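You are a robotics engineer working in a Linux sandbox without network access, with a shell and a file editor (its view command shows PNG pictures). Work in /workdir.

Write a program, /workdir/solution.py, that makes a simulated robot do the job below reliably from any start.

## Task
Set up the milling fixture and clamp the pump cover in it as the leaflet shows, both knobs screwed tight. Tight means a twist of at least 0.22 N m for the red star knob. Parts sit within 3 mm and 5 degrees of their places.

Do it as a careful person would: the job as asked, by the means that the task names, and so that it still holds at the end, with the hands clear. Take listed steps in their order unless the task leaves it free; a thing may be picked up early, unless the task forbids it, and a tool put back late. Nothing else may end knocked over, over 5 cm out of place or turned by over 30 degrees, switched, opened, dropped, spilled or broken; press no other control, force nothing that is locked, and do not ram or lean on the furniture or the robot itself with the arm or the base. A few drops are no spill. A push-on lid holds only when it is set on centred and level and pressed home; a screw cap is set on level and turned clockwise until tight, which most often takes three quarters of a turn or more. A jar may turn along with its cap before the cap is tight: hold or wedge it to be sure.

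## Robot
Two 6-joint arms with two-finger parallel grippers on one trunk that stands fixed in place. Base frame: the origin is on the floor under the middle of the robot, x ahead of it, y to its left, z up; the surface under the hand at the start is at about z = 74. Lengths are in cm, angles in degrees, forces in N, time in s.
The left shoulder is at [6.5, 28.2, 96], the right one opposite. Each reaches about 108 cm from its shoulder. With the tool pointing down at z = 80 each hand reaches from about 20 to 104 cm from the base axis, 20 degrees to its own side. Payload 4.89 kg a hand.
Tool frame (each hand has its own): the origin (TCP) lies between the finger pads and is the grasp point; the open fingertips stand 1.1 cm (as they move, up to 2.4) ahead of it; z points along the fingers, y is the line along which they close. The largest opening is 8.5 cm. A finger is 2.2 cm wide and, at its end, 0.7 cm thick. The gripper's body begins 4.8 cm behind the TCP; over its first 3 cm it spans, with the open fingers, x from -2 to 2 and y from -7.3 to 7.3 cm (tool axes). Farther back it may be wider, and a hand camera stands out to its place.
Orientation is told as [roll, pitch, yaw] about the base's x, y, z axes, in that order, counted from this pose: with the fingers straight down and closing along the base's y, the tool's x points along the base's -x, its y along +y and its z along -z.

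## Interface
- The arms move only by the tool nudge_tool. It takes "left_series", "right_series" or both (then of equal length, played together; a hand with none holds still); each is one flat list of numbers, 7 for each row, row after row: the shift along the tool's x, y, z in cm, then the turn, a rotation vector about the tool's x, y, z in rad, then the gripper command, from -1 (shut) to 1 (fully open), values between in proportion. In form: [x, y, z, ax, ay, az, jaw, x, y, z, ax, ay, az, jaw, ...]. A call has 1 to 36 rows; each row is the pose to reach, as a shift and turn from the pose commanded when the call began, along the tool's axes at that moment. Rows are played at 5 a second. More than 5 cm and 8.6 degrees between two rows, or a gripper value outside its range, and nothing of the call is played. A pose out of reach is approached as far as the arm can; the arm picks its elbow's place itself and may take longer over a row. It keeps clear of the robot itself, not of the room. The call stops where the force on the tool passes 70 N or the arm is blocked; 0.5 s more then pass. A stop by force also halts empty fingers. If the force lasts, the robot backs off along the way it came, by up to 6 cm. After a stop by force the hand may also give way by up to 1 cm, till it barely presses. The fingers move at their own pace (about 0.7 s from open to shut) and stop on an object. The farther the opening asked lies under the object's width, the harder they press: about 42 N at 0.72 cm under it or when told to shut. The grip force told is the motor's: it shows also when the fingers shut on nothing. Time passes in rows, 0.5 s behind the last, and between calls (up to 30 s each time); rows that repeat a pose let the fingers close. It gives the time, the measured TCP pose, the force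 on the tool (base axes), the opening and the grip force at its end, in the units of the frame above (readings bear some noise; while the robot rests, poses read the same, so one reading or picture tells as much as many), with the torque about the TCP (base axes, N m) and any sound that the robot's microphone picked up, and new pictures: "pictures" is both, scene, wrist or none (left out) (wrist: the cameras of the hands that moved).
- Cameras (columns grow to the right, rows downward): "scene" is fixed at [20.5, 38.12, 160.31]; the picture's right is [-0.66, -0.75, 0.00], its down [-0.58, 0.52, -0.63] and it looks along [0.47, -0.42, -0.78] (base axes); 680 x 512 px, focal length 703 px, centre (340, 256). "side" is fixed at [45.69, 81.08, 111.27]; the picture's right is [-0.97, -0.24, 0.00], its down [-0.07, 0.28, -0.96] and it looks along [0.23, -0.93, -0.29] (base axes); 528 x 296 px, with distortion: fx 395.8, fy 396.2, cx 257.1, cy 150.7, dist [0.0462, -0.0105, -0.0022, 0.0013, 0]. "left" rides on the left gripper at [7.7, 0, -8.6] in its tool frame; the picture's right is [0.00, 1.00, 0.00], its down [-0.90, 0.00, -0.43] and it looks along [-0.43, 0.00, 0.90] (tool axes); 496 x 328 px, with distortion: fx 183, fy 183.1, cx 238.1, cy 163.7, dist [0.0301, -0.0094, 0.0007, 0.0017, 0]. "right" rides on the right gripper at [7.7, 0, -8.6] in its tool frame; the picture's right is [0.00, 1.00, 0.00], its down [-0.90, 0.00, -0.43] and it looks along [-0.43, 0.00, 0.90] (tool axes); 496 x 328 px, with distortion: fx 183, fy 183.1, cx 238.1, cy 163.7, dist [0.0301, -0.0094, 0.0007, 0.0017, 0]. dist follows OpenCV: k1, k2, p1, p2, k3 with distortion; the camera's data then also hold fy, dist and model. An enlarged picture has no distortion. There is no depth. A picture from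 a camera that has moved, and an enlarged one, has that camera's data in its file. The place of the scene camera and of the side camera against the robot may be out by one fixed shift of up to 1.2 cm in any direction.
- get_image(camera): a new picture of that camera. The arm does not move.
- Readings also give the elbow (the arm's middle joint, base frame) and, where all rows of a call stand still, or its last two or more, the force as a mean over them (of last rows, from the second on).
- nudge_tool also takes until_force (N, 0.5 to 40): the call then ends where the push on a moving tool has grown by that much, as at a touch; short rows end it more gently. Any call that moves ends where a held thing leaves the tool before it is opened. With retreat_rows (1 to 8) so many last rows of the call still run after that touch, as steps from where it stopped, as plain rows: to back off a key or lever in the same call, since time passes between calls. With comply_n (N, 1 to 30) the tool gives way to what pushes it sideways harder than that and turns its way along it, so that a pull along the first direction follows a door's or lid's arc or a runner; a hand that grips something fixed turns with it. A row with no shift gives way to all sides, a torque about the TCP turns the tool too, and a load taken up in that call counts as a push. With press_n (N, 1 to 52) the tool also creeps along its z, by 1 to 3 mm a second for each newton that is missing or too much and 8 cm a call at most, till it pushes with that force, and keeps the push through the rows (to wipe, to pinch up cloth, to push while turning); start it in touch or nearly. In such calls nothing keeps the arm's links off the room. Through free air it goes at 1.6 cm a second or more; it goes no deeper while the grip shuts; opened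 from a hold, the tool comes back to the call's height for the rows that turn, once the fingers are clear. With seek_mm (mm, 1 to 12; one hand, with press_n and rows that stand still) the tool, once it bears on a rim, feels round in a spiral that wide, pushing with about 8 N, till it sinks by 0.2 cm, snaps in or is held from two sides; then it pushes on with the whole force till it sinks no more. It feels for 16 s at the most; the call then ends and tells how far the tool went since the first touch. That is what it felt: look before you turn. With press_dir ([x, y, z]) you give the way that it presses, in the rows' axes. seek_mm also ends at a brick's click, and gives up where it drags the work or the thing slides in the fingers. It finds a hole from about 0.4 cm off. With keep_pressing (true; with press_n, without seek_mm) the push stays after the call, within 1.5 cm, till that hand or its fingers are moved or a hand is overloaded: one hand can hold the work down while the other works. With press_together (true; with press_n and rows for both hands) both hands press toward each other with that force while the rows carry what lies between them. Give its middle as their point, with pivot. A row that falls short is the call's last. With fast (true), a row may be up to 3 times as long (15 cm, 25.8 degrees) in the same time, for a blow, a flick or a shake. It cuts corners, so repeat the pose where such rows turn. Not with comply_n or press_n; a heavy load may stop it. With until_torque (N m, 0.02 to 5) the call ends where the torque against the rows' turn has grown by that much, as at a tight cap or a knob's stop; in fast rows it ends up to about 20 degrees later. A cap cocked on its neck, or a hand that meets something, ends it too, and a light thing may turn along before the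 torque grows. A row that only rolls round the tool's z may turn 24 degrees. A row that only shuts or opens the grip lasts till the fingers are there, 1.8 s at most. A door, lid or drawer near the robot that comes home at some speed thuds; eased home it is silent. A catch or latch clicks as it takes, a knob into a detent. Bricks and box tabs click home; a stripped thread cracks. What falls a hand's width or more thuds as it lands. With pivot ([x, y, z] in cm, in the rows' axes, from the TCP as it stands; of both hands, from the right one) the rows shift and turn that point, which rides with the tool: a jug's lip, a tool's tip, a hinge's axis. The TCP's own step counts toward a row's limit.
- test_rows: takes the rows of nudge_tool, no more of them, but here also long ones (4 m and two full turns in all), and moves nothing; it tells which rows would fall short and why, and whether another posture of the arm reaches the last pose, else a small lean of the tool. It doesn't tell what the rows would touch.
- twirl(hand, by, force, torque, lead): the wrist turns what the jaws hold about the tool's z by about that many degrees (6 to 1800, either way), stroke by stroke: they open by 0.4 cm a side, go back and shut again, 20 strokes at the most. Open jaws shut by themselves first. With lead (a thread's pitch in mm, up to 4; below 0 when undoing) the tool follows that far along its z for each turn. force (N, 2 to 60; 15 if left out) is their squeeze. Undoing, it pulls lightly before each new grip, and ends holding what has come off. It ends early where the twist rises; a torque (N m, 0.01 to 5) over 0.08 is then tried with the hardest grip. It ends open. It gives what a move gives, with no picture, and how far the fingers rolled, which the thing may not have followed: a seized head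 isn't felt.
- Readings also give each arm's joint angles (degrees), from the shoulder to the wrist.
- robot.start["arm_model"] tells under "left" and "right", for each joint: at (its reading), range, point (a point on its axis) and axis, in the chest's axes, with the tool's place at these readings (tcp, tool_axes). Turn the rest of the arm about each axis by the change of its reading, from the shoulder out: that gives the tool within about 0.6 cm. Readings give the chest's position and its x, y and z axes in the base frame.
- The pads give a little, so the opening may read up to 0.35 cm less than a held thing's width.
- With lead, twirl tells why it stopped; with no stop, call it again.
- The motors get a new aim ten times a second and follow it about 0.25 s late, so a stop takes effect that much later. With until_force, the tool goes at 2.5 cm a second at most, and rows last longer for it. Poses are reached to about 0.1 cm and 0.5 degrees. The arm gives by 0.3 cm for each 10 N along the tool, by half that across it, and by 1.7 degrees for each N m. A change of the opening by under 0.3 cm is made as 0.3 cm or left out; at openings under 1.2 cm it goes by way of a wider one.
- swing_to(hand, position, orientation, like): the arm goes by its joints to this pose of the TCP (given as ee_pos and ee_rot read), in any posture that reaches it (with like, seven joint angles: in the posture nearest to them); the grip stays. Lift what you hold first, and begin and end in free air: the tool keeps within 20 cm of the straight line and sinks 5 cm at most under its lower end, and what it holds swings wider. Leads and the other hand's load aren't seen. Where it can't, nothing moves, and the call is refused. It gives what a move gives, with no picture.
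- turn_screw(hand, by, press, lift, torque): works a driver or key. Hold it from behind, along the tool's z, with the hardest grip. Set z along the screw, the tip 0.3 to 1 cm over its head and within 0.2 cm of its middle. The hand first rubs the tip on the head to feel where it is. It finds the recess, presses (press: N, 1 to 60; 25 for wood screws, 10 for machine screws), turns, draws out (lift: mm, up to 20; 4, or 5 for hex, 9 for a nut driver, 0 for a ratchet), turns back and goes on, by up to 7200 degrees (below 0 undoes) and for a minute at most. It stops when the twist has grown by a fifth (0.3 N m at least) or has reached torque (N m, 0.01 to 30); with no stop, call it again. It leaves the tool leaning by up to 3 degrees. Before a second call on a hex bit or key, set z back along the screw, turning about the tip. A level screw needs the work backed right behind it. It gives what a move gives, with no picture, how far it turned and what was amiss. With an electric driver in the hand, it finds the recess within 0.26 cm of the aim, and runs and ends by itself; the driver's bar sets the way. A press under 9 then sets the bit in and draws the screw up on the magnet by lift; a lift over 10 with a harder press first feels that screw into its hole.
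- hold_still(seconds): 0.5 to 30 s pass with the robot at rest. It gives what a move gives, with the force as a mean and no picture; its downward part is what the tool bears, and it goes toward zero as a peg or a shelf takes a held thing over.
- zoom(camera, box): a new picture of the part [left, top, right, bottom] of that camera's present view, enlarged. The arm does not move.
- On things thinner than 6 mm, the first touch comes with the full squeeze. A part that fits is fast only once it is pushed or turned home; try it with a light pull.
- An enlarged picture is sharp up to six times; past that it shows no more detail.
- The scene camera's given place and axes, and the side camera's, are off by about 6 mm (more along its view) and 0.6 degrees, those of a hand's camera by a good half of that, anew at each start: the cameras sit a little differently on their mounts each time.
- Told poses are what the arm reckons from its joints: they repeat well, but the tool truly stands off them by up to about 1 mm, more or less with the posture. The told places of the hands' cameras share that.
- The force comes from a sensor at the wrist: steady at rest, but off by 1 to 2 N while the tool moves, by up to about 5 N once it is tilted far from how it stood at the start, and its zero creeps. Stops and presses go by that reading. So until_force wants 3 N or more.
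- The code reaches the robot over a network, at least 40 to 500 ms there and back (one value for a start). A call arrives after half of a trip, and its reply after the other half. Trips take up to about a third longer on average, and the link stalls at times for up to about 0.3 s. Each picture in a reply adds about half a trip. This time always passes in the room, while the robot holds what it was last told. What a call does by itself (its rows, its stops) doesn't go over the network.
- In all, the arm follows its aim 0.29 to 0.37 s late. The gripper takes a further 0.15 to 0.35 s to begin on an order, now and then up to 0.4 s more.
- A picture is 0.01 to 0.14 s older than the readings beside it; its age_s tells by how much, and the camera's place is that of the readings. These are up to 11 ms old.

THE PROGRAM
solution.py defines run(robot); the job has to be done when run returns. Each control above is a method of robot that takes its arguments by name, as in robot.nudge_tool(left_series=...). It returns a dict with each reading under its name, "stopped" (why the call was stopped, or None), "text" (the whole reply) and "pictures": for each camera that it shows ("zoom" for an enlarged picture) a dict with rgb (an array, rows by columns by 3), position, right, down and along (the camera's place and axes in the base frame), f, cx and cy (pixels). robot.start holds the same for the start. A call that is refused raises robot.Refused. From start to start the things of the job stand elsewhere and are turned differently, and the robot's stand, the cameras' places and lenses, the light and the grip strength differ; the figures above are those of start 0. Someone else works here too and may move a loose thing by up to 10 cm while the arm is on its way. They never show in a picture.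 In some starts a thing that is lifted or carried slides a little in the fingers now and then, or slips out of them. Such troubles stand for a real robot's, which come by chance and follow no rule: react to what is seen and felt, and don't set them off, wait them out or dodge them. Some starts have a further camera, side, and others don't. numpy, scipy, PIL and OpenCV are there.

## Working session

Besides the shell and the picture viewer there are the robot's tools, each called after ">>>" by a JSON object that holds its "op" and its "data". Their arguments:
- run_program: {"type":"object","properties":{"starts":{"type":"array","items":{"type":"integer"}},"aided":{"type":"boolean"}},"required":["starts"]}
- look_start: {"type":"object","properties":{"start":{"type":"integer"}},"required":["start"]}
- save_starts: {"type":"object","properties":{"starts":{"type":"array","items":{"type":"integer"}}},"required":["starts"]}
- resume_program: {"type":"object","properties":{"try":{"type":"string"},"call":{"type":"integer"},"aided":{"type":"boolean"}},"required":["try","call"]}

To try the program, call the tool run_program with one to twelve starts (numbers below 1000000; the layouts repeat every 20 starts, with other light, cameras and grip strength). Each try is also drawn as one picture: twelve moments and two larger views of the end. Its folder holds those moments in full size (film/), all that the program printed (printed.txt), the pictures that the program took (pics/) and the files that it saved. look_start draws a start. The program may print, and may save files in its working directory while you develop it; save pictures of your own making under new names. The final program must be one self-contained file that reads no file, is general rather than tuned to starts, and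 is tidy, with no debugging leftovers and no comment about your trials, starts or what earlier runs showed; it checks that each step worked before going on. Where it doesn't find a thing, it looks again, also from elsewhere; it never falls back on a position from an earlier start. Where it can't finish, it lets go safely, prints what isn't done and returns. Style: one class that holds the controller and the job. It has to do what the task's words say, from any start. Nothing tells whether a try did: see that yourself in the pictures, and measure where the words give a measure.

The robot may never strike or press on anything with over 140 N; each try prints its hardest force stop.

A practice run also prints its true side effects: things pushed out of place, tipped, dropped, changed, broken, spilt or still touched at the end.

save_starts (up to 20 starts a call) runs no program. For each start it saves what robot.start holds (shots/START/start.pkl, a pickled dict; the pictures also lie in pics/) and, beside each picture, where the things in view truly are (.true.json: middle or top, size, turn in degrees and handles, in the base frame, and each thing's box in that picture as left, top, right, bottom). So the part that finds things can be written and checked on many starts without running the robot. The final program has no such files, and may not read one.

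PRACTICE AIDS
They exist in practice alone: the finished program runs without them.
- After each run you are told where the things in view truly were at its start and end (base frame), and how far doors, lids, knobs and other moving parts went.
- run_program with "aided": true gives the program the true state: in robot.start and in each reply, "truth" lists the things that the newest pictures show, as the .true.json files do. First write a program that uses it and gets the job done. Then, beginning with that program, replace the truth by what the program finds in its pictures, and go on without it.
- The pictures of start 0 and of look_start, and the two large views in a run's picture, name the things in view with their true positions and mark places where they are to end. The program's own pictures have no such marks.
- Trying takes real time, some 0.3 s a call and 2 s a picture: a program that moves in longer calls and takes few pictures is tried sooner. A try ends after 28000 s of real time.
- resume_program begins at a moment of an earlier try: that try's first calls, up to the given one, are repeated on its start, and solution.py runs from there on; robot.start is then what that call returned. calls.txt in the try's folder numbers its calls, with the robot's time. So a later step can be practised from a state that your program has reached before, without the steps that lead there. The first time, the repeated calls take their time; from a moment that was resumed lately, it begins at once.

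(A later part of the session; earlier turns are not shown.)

```bash
cd /workdir; ls; ls src dev; wc -l src/*.py; cat dev/build.sh; cat src/a_head.py src/b_shapes.py
```

```text
__pycache__
dev
pics
runs
shots
solution.py
src
start0
dev:
base.py
base2.py
build.sh
e1.py
e2.py
e3.py
e4.py
e5.py
e6.py
e7.py
e8.py
ed.py
replay.py
sheet.py
sum.py
t0.py
tail.py

src:
a_head.py
b_shapes.py
c_fit.py
d_find.py
e_room.py
f_job.py
   66 src/a_head.py
  135 src/b_shapes.py
  104 src/c_fit.py
  193 src/d_find.py
  185 src/e_room.py
  723 src/f_job.py
 1406 total
#!/bin/bash
# build.sh [dev [run calls]]
cd /workdir
cat src/[a-f]_*.py > /tmp/clean.py
if [ "$1" = dev ]; then cat /tmp/clean.py dev/tail.py > solution.py; [ -n "$2" ] && sed -i "s/^REPLAY = None.*/REPLAY = ('$2', $3)/" solution.py; else cp /tmp/clean.py solution.py; fi
python3 -m py_compile solution.py && wc -l solution.py
"""Set up the milling fixture and clamp the pump cover in it, as the leaflet shows.

Lengths are in cm, angles in degrees, forces in N. Poses are 4 x 4 matrices. A part's frame has its
origin in the middle of its foot and z up; the plate's frame has its origin in the middle of its top,
x along the row of holes and y away from the red stripe.
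"""
import contextlib
import functools
import itertools
import math
from types import SimpleNamespace

import cv2
import numpy as np
from scipy.ndimage import gaussian_filter1d, maximum_filter1d
from scipy.optimize import least_squares
from scipy.spatial import ConvexHull
from scipy.spatial.transform import Rotation


# ---------------------------------------------------------------- poses

def frame(rotation, position):
    pose = np.eye(4)
    pose[:3, :3], pose[:3, 3] = rotation, position
    return pose


def shift(x, y, z):
    return frame(np.eye(3), (x, y, z))


def turn(axis, degrees):
    return frame(Rotation.from_euler(axis, degrees, degrees=True).as_matrix(), 0)


def apply(pose, points):
    return np.asarray(points, float) @ pose[:3, :3].T + pose[:3, 3]


def inverse(pose):
    return frame(pose[:3, :3].T, -pose[:3, :3].T @ pose[:3, 3])


def twisted(pose, twist, pivot=(0, 0, 0)):
    """The pose shifted by twist[:3] and turned about the pivot by the rotation vector twist[3:] (rad)."""
    rotation = Rotation.from_rotvec(twist[3:]).as_matrix()
    return frame(rotation, twist[:3] + pivot - rotation @ pivot) @ pose


def unit(vectors):
    return vectors / (np.linalg.norm(vectors, axis=-1, keepdims=True) + 1e-12)


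def wrap(angle, period=360):
    return (angle + period / 2) % period - period / 2


def tilt_of(pose):
    return math.degrees(math.acos(np.clip(pose[2, 2], -1, 1)))


def yaw_of(pose):
    return math.degrees(math.atan2(pose[1, 0], pose[0, 0]))


# ---------------------------------------------------------------- shapes of the things

def circle(radius, z, x=0.0, y=0.0, lobes=0.0, count=40):
    angle = np.arange(count) * 2 * np.pi / count
    radius = radius - lobes * np.cos(5 * angle)
    return np.c_[x + radius * np.cos(angle), y + radius * np.sin(angle), np.full(count, z)]


def oblong(x0, x1, y0, y1, z):
    return np.array([[x0, y0, z], [x1, y0, z], [x1, y1, z], [x0, y1, z]], float)


def turned(*profile):
    return np.array([circle(radius, z) for z, radius in profile])


def block(x0, x1, y0, y1, z0, z1):
    return np.array([oblong(x0, x1, y0, y1, z0), oblong(x0, x1, y0, y1, z1)])


def solid_edges(rings):
    """Rows of (start, end, normal of one face, normal of the other, is it a crease) of stacked rings."""
    after = np.roll(rings, -1, axis=1)
    walls = unit(np.cross(after[1:] - rings[:-1], rings[1:] - after[:-1]))
    cap = np.tile([0.0, 0.0, 1.0], (1, rings.shape[1], 1))
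    groups = ((rings, after, np.concatenate([-cap, walls]), np.concatenate([walls, cap])),
              (rings[:-1], rings[1:], np.roll(walls, 1, axis=1), walls))
    edges = np.concatenate([np.concatenate(group, -1).reshape(-1, 12) for group in groups])
    crease = ((edges[:, 6:9] * edges[:, 9:]).sum(1) < 0.5) | (edges[:, 11] > 0.999)
    return np.c_[edges, crease]


def mark_edges(ring):
    """The same rows for a line drawn on the top face or, at z = 0, on the bottom face."""
    normal = np.tile([0, 0, -1 if ring[0, 2] == 0 else 1], (len(ring), 1))
    return np.c_[ring, np.roll(ring, -1, axis=0), normal, normal, np.ones(len(ring))]


def shape(name, colour, solids, marks=(), rests=(), period=360, spacing=0.25, **more):
    """A thing made of convex solids, with its edges cut into short pieces.

    rests: the turns that bring it into the other poses in which it can lie on a table.
    period: the turn about its z after which it looks the same; 0 for a round thing.
    area: the least and the most that it shows of its colour from above (cm2).
    width, grip, inset: how wide it is between the fingers, where (x, z) they take it, and how far
    their tips go past that place.
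    """
    groups = [solid_edges(rings) for rings in solids] + [mark_edges(ring) for ring in marks]
    edges = np.concatenate(groups)
    owner = np.concatenate([np.full(len(group), k if k < len(solids) else -1) for k, group in enumerate(groups)])
    run = edges[:, 3:6] - edges[:, :3]
    length = np.linalg.norm(run, axis=1)
    pieces = np.ceil(length / spacing).astype(int)
    index = np.repeat(np.arange(len(edges)), pieces)
    along = np.concatenate([(np.arange(n) + 0.5) / n for n in pieces])
    corners = [rings.reshape(-1, 3) for rings in solids]
    every = np.concatenate(corners)
    centre = np.array([0, 0, (every[:, 2].min() + every[:, 2].max()) / 2])
    return SimpleNamespace(
        name=name, colour=colour, period=period, rests=[np.eye(4), *rests], solids=corners, corners=every,
        centre=centre, radius=np.linalg.norm(every - centre, axis=1).max(), height=every[:, 2].max(),
        planes=[np.unique(ConvexHull(c).equations.round(4), axis=0) for c in corners],
        points=edges[index, :3] + run[index] * along[:, None], runs=(run / pieces[:, None])[index],
        faces=edges[index, 6:12].reshape(-1, 2, 3), crease=edges[index, 12] > 0, owner=owner[index], **more)


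def tilts(axis, *angles):
    return [turn(axis, angle) for angle in angles]


def slot(z):
    ring = circle(0.475, z)
    ring[:, 0] += -0.42 + 0.19 * np.sign(ring[:, 0])
    return ring


SPIGOT = turned((0, 0.4), (0.1, 0.5), (1.4, 0.5))
COLLAR = turned((1.4, 1.0), (2.52, 1.0), (2.6, 0.92))
PAD = shape("rest pad", "black", [SPIGOT, turned((1.4, 1.2), (2.92, 1.2), (3.0, 1.12))],
            rests=tilts("y", 62, 90, 180), period=0, area=(2.3, 18), width=2.4, grip=(0, 2.2), inset=0.62)
POST = shape("heel post", "grey", [SPIGOT, turned((1.4, 0.9), (4.5, 0.9), (4.58, 0.82))],
             rests=tilts("y", 90, 180), period=0, area=(0.7, 18), width=1.8, grip=(0, 3.0), inset=1.2)
LARGE_PIN = shape("large pin", "yellow", [SPIGOT, COLLAR, turned((2.6, 0.6), (4.1, 0.6), (4.6, 0.38))],
                  rests=tilts("y", 69, 90, 105), period=0, area=(1, 15), width=2.0, grip=(0, 2.0), inset=0.45)
SMALL_PIN = shape("small pin", "blue", [SPIGOT, COLLAR, turned((2.6, 0.4), (4.1, 0.4), (4.6, 0.18))],
                  rests=tilts("y", 69, 90, 111), period=0, area=(1, 15), width=2.0, grip=(0, 2.0), inset=0.45)
WASHER = shape("washer", "yellow", [turned((0, 1.09), (0.06, 1.15), (0.72, 1.15), (0.78, 1.09))],
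               [circle(0.52, 0), circle(0.52, 0.78)], rests=tilts("y", 90), period=0,
               area=(1, 15), width=2.3, grip=(0, 0.4), inset=0.27)
STAR = np.array([circle(1.69 * k, z, lobes=0.195 * k, count=60) for z, k in ((1.2, 1), (2.18, 1), (2.36, 0.9))])
KNOB = shape("star knob", "red", [turned((0, 0.85), (1.2, 0.95)), STAR],
             [circle(0.43, 0), circle(0.43, 2.36), circle(0.55, 2.36)], rests=tilts("y", 58, 90, 180), period=72,
             area=(2.5, 30), width=3.45, grip=(0, 1.75), inset=0.95)
BEVELLED = np.array([oblong(x, 3.73, -1.18, 1.18, z) for x, z in ((-3.73, 0), (-3.73, 0.5), (-2.2, 1.2))])
STRAP = shape("strap", "black", [BEVELLED], [slot(0), slot(1.2)], rests=tilts("x", 90, -90, 180) + tilts("y", 90),
              area=(2.3, 50), width=2.4, grip=(-0.4, 0.6), inset=0.42)
COVER_HOLES = [(0.61, -2.0, -0.8), (0.415, 2.2, 0.9), (0.75, 0.1, 0),
               *[(0.235, x, y) for x in (-5.75, 5.75) for y in (-1.78, 1.78)]]
COVER = shape("pump cover", "grey", [block(-6.5, 6.5, -2.5, 2.5, 0, 1.6)],
              [circle(r, z, x, y, count=20) for r, x, y in COVER_HOLES for z in (0, 1.6)],
              rests=tilts("x", 90, -90, 180) + tilts("y", 90, -90), spacing=0.4,
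              area=(20, 110), width=5.0, grip=(0, 0.8), inset=0.6)
STAND = shape("pin stand", "grey", [block(-7, 7, -4.6, 4.6, 0, 2.1)], period=180, spacing=0.5, area=(70, 250))
LUMP = shape("unknown thing", "grey", [turned((0, 1.8), (4.0, 1.8))], period=0)
KINDS = (STAND, COVER, STRAP, KNOB, PAD, POST, WASHER, LARGE_PIN, SMALL_PIN)

PLATE_HEIGHT, STUD_HEIGHT, STUD = 3.4, 6.05, 8.6
BUSHES = [(-11.8, 0), (-5.4, 0), (-2.0, -0.8), (2.2, 0.9), (5.4, 0), (11.8, 0)]
STRIPE = oblong(-13.6, 13.6, -5.85, -5.3, 1e-3)
BUSH_ROW = shape("bushes", "black", [turned((0, 0.75), (1e-3, 0.75)) + (x, y, 0) for x, y in BUSHES])
PLATE = shape("plate", "grey", [block(-14.2, 14.2, -6.2, 6.2, 0, 1e-3)],
              [STRIPE, *[circle(0.75, 1e-3, x, y) for x, y in BUSHES]], spacing=0.6)
FIXTURE = shape("fixture", "black",
                [block(-16, 16, -7.6, 7.6, -PLATE_HEIGHT, -2.2), block(-14.2, 14.2, -6.2, 6.2, -2.2, 0),
                 *[block(x - 0.4, x + 0.4, -0.4, 0.4, 0, STUD_HEIGHT) for x in (-STUD, STUD)],
                 *[block(x - 0.5, x + 0.5, y - 0.5, y + 0.5, -2.2, -1.7) for x in (-15.1, 15.1) for y in (-5.2, 5.2)]])


def step(kind, x, y, z, lead_in, yaw=0):
    """A part's seat on the plate, and how far above it the part meets its hole, pins or stud."""
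    return SimpleNamespace(kind=kind, seat=shift(x, y, z) @ turn("z", yaw), lead_in=lead_in,
                           name=f"{kind.name} ({'middle' if x == 0 else 'left' if x < 0 else 'right'})")


LEAFLET = (
    step(PAD, *BUSHES[1], -1.4, 1.4), step(PAD, *BUSHES[4], -1.4, 1.4),
    step(LARGE_PIN, *BUSHES[2], -1.4, 1.4), step(SMALL_PIN, *BUSHES[3], -1.4, 1.4),
    step(COVER, 0, 0, 1.6, 1.6),
    step(POST, *BUSHES[0], -1.4, 1.4), step(POST, *BUSHES[5], -1.4, 1.4),
    step(STRAP, -STUD - 0.4, 0, 3.2, 2.85, 180), step(STRAP, STUD + 0.4, 0, 3.2, 2.85),
    step(WASHER, -STUD, 0, 4.4, 1.65), step(WASHER, STUD, 0, 4.4, 1.65),
    step(KNOB, -STUD, 0, 5.2, 0.85), step(KNOB, STUD, 0, 5.2, 0.85),
)
```

```bash
cd /workdir; cat src/c_fit.py src/d_find.py
```

```text
# ---------------------------------------------------------------- fitting a shape to a picture

def project(view, points, camera=None):
    local = apply(inverse(view.camera if camera is None else camera), points)
    return view.f * local[..., :2] / np.maximum(local[..., 2:], 0.5) + view.centre


def on_level(view, pixels, z):
    """Where the rays through the pixels meet the height z."""
    flat = (np.asarray(pixels, float) - view.centre) / view.f
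    rays = flat @ view.camera[:3, :2].T + view.camera[:3, 2]
    return view.camera[:3, 3] + rays * (z - view.camera[2, 3]) / np.minimum(rays[..., 2:], -0.05)


def scale_at(view, point):
    """Pixels to a cm at this point."""
    return view.f / max(apply(inverse(view.camera), point)[2], 0.5)


def within(view, pixels, margin=0):
    return ((pixels >= margin) & (pixels <= np.array(view.image.shape[1::-1]) - 1 - margin)).all(-1)


def behind(planes, points, eye):
    """Which points the convex solid hides from the eye."""
    depth = points @ planes[:, :3].T + planes[:, 3] + 0.03
    slope = (eye - points) @ planes[:, :3].T
    cut = -depth / np.where(np.abs(slope) < 1e-9, 1e-9, slope)
    enter = np.where(slope < -1e-9, cut, 0).max(1)
    return np.where(slope < -1e-9, 1, cut).min(1) > np.maximum(enter, 0)


def outline(view, kind, pose):
    """The visible pieces of the thing's edges: points in its frame, pixels, normals and lengths."""
    eye = apply(inverse(pose), view.camera[:3, 3])
    facing = (kind.faces @ (eye - kind.points)[:, :, None])[..., 0] > 0
    index = np.flatnonzero((facing[:, 0] != facing[:, 1]) | (facing[:, 0] & kind.crease))
    for k, planes in enumerate(kind.planes):
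        index = index[(kind.owner[index] == k) | ~behind(planes, kind.points[index], eye)]
    points = apply(pose, kind.points[index])
    pixels = project(view, points)
    run = project(view, apply(pose, kind.points[index] + kind.runs[index])) - pixels
    seen = within(view, pixels, 2)
    for planes in view.blockers:
        seen &= ~behind(planes, points, view.camera[:3, 3])
    length = np.linalg.norm(run, axis=1)
    return SimpleNamespace(points=kind.points[index][seen], pixels=pixels[seen], length=length[seen],
                           normals=unit(run[seen])[:, ::-1] * (1, -1), share=length[seen].sum() / length.sum())


def edge_offsets(view, line, reach):
    """How far across each piece of the outline the nearest clear edge lies (pixels), and how clear it is."""
    steps = np.arange(-math.ceil(2 * reach) - 6, math.ceil(2 * reach) + 7) / 2
    across = line.pixels[:, None] + steps[:, None] * line.normals[:, None]
    aside = line.normals[:, None, ::-1] * (1.2, -1.2)
    profile = sum(cv2.remap(view.image, (across + k * aside).astype(np.float32), None, cv2.INTER_LINEAR,
                            borderMode=cv2.BORDER_REPLICATE) for k in (-1, 0, 1)) / 3
    slope = np.linalg.norm(gaussian_filter1d(profile, 1.6, axis=1, order=1), axis=2) * 2
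    before, here, after = slope[:, :-2], slope[:, 1:-1], slope[:, 2:]
    clear = here ** 2 / (here ** 2 + 0.012 ** 2) * ((here >= before) & (here > after) & (np.abs(steps[1:-1]) <= reach))
    best = np.argmax(clear * here ** 0.3 * np.exp(-(steps[1:-1] / reach) ** 2), axis=1)
    before, here, after, clear = (a[np.arange(len(best)), best] for a in (before, here, after, clear))
    fine = np.clip((after - before) / np.maximum(2 * here - before - after, 1e-9), -1, 1) / 4
    return steps[1:-1][best] + fine, clear


def refine(view, kind, pose, play, reach=0.4, axes=np.eye(3)):
    """Pull the pose onto the picture's edges.

    play: how far it is likely to be off, along (cm) and about (degrees) the given axes.
    """
    play = np.r_[play[:3], np.radians(play[3:])]
    basis = np.kron(np.eye(2), axes) * play
    pivot = apply(pose, kind.centre)
    scale = scale_at(view, pivot)
    state = np.zeros(6)
    for span in np.geomspace(max(reach * scale, 2.5), 2.0, 7):
        now = twisted(pose, basis @ state, pivot)
        line = outline(view, kind, now)
        if len(line.points) < 12:
            break
        offset, clear = edge_offsets(view, line, span)
        moved = [project(view, apply(twisted(pose, basis @ (state + step), pivot), line.points))
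                 for step in np.eye(6) * 0.01]
        jacobian = (((np.array(moved) - line.pixels) * line.normals).sum(2) / 0.01).T
        step = np.zeros(6)
        for _ in range(4):
            weight = clear * line.length / scale / (1 + ((offset - jacobian @ step) / (0.35 * span)) ** 2)
            weight = weight / (0.5 + 0.1 * span) ** 2
            step = np.linalg.solve(jacobian.T * weight @ jacobian + np.eye(6), jacobian.T * weight @ offset - state)
        state += step
    return twisted(pose, basis @ state, pivot)


def support(view, kind, pose):
    """The share of the thing's outline that lies on edges of the picture."""
    line = outline(view, kind, pose)
    if len(line.points) < 12:
        return 0.0
    slack = 0.7 + 0.02 * scale_at(view, apply(pose, kind.centre))
    offset, clear = edge_offsets(view, line, 1.5 * slack)
    return float(np.average(clear * np.exp(-0.5 * (offset / slack) ** 2), weights=line.length))


# ---------------------------------------------------------------- finding things in a picture

def ramp(value, zero, one):
    return np.clip((value - zero) / (one - zero), 0, 1)


def hues(rgb):
    """Per pixel: red and blue against green, and the brightness, as logarithms."""
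    level = np.log(cv2.GaussianBlur(rgb.astype(np.float32), (0, 0), 0.8) + 4)
    return np.dstack([level[..., 0] - level[..., 1], level[..., 2] - level[..., 1], level.max(2)])


def table_hue(rgb, known=(-0.29, -0.15, 4.6)):
    hue = hues(rgb)
    green = (np.abs(hue - known) < (0.12, 0.14, 0.9)).all(2)
    return np.median(hue[green], axis=0) if green.mean() > 0.08 else np.array(known)


def colour_maps(rgb, table):
    """Per pixel, from 0 to 1, how much it looks like each colour of the parts, and like the table."""
    a, b, light = np.moveaxis((hues(rgb) - table).astype(np.float32), 2, 0)
    red = ramp(a + 0.4 * b, 0.5, 0.75)
    yellow = ramp(b - 0.5 * a, -0.15, -0.4) * (1 - red)
    blue = ramp(b - a, 0.35, 0.65) * ramp(light, -0.9, -0.6)
    plain = 1 - np.maximum.reduce([red, yellow, blue])
    neutral, dark = ramp(a, 0.05, 0.19), ramp(light, -0.6, -0.9)
    return {"red": red, "yellow": yellow, "blue": blue, "green": plain * (1 - neutral) * (1 - dark),
            "grey": plain * neutral * ramp(light, -0.6, -0.3),
            "black": plain * np.maximum(neutral * ramp(light, 0.25, -0.05), dark)}


def paint(view, solids):
    """The pixels that the convex solids (corners in the base frame) cover."""
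    canvas = np.zeros(view.image.shape[:2], np.uint8)
    for corners in solids:
        pixels = np.round(project(view, corners) * 8).astype(np.int32)
        cv2.fillConvexPoly(canvas, cv2.convexHull(pixels), 1, shift=3)
    return canvas > 0


def silhouette(view, kind, pose):
    return paint(view, [apply(pose, corners) for corners in kind.solids])


def grown(mask, pixels):
    size = 2 * int(round(abs(pixels))) + 1
    brush = cv2.getStructuringElement(cv2.MORPH_ELLIPSE, (size, size))
    return (cv2.dilate if pixels > 0 else cv2.erode)(mask.astype(np.uint8), brush) > 0


def edge_field(image):
    """Per pixel, the direction of an edge as a vector at twice its angle; its length is near 1 on a clear edge."""
    soft = cv2.GaussianBlur(image, (0, 0), 0.7)
    dx, dy = cv2.Sobel(soft, -1, 1, 0, scale=1 / 8), cv2.Sobel(soft, -1, 0, 1, scale=1 / 8)
    xx, yy, xy = (dx * dx).sum(2), (dy * dy).sum(2), (dx * dy).sum(2)
    return np.dstack([xx - yy, 2 * xy]) / (xx + yy + 0.025 ** 2)[..., None]


def close_up(view, kind, point, radius):
    """The part of the view round a point, at a size that suits the thing, with the signs of it per pixel."""
    density = float(np.clip(26 / kind.radius, 5, 10))
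    zoom = density / scale_at(view, point)
    half = int((1.2 * kind.radius + radius + 0.6) * density)
    warp = np.c_[np.eye(2) * zoom, half - zoom * project(view, point)]

    def cut(layer, border):
        layer = cv2.GaussianBlur(layer, (0, 0), 0.4 / zoom) if zoom < 0.7 else layer
        return cv2.warpAffine(layer, warp, (2 * half + 1, 2 * half + 1), borderMode=border)

    image = cut(view.image, cv2.BORDER_REPLICATE)
    edges = edge_field(image) * cut((~view.fingers).astype(np.float32), cv2.BORDER_CONSTANT)[..., None]
    colour = cut((view.colours[kind.colour] - 0.5) * view.open[kind.colour], cv2.BORDER_CONSTANT)
    return SimpleNamespace(image=image, camera=view.camera, f=view.f * zoom, centre=view.centre * zoom + warp[:, 2],
                           blockers=[], signs=np.dstack([edges, colour]).astype(np.float32), density=density)


def colour_template(small, kind, pose):
    inside = silhouette(small, kind, pose)
    around = grown(inside, 0.5 * small.density) & ~inside
    return inside / max(inside.sum(), 1) - around / max(around.sum(), 1)


def slide(small, kind, pose, radius):
    """Slide the thing over its level, by up to the radius, to where it suits best: (how well, the pose)."""
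    line = outline(small, kind, pose)
    template = np.zeros_like(small.signs)
    x, y = np.round(line.pixels).astype(int).T
    nx, ny = line.normals.T
    np.add.at(template[..., :2], (y, x), np.c_[nx * nx - ny * ny, 2 * nx * ny] * line.length[:, None])
    template /= max(line.length.sum(), 1)
    template[..., 2] = colour_template(small, kind, pose)
    room = int(radius * small.density) + 1
    _, best, _, place = cv2.minMaxLoc(cv2.matchTemplate(small.signs, template[room:-room, room:-room], cv2.TM_CCORR))
    middle = apply(pose, kind.centre)
    return best, shift(*(on_level(small, project(small, middle) + place - room, middle[2]) - middle)) @ pose


def quality(view, kind, pose):
    """From 0 to 1, how well the thing in this pose agrees with the picture's edges and colours."""
    small = close_up(view, kind, apply(pose, kind.centre), 0)
    contrast = float((colour_template(small, kind, pose) * small.signs[..., 2]).sum())
    return 0.7 * support(view, kind, pose) + 0.3 * contrast


def resting(kind, rest, yaw, x, y, level):
    """The pose of a thing that lies on the level with its middle over (x, y)."""
    pose = turn("z", yaw) @ rest @ shift(*-kind.centre)
    return shift(x, y, level - apply(pose, kind.corners)[:, 2].min()) @ pose


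FLAT = (0.5, 0.5, 0.05, 0.1, 0.1, 8)
LOOSE = (0.6, 0.6, 0.6, 10, 10, 10)


def sighting(view, kind, pose):
    return SimpleNamespace(kind=kind, pose=pose, quality=quality(view, kind, pose), middle=apply(pose, kind.centre))


def best_of(sightings):
    """The sighting that suits best; an upright one wins a near tie."""
    return max(sightings, key=lambda seen: seen.quality + 0.04 * (seen.pose[2, 2] > 0.999))


def recognise(view, kind, pixel, level, radius):
    """The best sighting of a thing that rests on the level, near this pixel."""
    small = close_up(view, kind, on_level(view, pixel, level + 1), radius)
    found = []
    for rest in kind.rests:
        span = kind.period if abs(rest[2, 2]) > 0.99 else 360
        height = apply(resting(kind, rest, 0, 0, 0, level), kind.centre)[2]
        x, y, _ = on_level(view, pixel, height)
        trials = [slide(small, kind, resting(kind, rest, yaw, x, y, level), radius)
                  for yaw in np.arange(0, max(span, 1), min(15, 28 / kind.radius))]
        trials.sort(key=lambda trial: -trial[0])
        other_ways = [t for t in trials if abs(wrap(yaw_of(t[1] @ inverse(trials[0][1])))) > 90]
        for _, pose in trials[:1] + other_ways[:1]:
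            found.append(sighting(view, kind, refine(view, kind, pose, FLAT, 0.3)))
        if best_of(found).quality > 0.8:
            break
    return best_of(found)


def plate_in(view, guess, radius):
    """A sighting of the plate that goes by this picture alone: first by the bushes, then by all its lines."""
    small = close_up(view, BUSH_ROW, guess[:3, 3], radius)
    ray = view.camera[:3, 3] - guess[:3, 3]
    trials = [slide(small, BUSH_ROW, shift(*ray * nearer) @ guess, radius) for nearer in np.arange(-0.09, 0.1, 0.015)]
    pose = refine(view, BUSH_ROW, max(trials, key=lambda trial: trial[0])[1], (0.3, 0.3, 0.3, 0.3, 0.3, 2), 0.4)
    return sighting(view, PLATE, refine(view, PLATE, pose, (0.2, 0.2, 0.2, 0.5, 0.5, 0.5), 0.15))


def stripe_in(view, z):
    """The plate's pose as far as its red stripe tells it, or None."""
    red = (view.colours["red"] > 0.3) & ~view.fingers
    count, labels = cv2.connectedComponents(grown(red, 1).astype(np.uint8))
    for label in range(1, count):
        points = on_level(view, np.argwhere((labels == label) & red)[:, ::-1], z)[:, :2]
        middle, size, angle = cv2.minAreaRect(points.astype(np.float32))
        if 23 < max(size) < 32 and min(size) < 2:
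            angle += 90 * (size[0] < size[1])
            ways = [plate_in(view, shift(*middle, z) @ turn("z", angle + flip) @ shift(*-STRIPE.mean(0)), 2)
                    for flip in (0, 180)]
            pose = max(ways, key=lambda seen: seen.quality).pose
            if support(view, PLATE, pose) > 0.6:
                return shift(*on_level(view, project(view, pose[:3, 3]), z)) @ turn("z", yaw_of(pose))
    return None


def fit_camera(views, plate):
    """The camera's error on its mount and the plate's pose that best explain the views, and the misfit (pixels)."""
    matches = []
    for view, pose in views:
        line = outline(view, PLATE, pose)
        offset, clear = edge_offsets(view, line, 2.5)
        matches.append((view, line, line.pixels + offset[:, None] * line.normals, clear))

    def solution(x):
        return twisted(np.eye(4), x[:6]), twisted(plate, x[6:] * (1, 1, 1, 0, 0, 1), plate[:3, 3])

    def misfit(x):
        error, pose = solution(x)
        return np.concatenate([
            ((project(view, apply(pose, line.points), view.camera @ error) - found) * line.normals).sum(1) * clear
            for view, line, found, clear in matches] + [x[9:11]])

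    result = least_squares(misfit, np.zeros(12), loss="soft_l1", f_scale=0.5, x_scale="jac")
    return *solution(result.x), float(np.median(np.abs(result.fun)))


def largest_patch(mask):
    count, labels, stats, _ = cv2.connectedComponentsWithStats(mask.astype(np.uint8), connectivity=4)
    return labels == 1 + np.argmax(stats[1:, cv2.CC_STAT_AREA]) if count > 1 else mask
```

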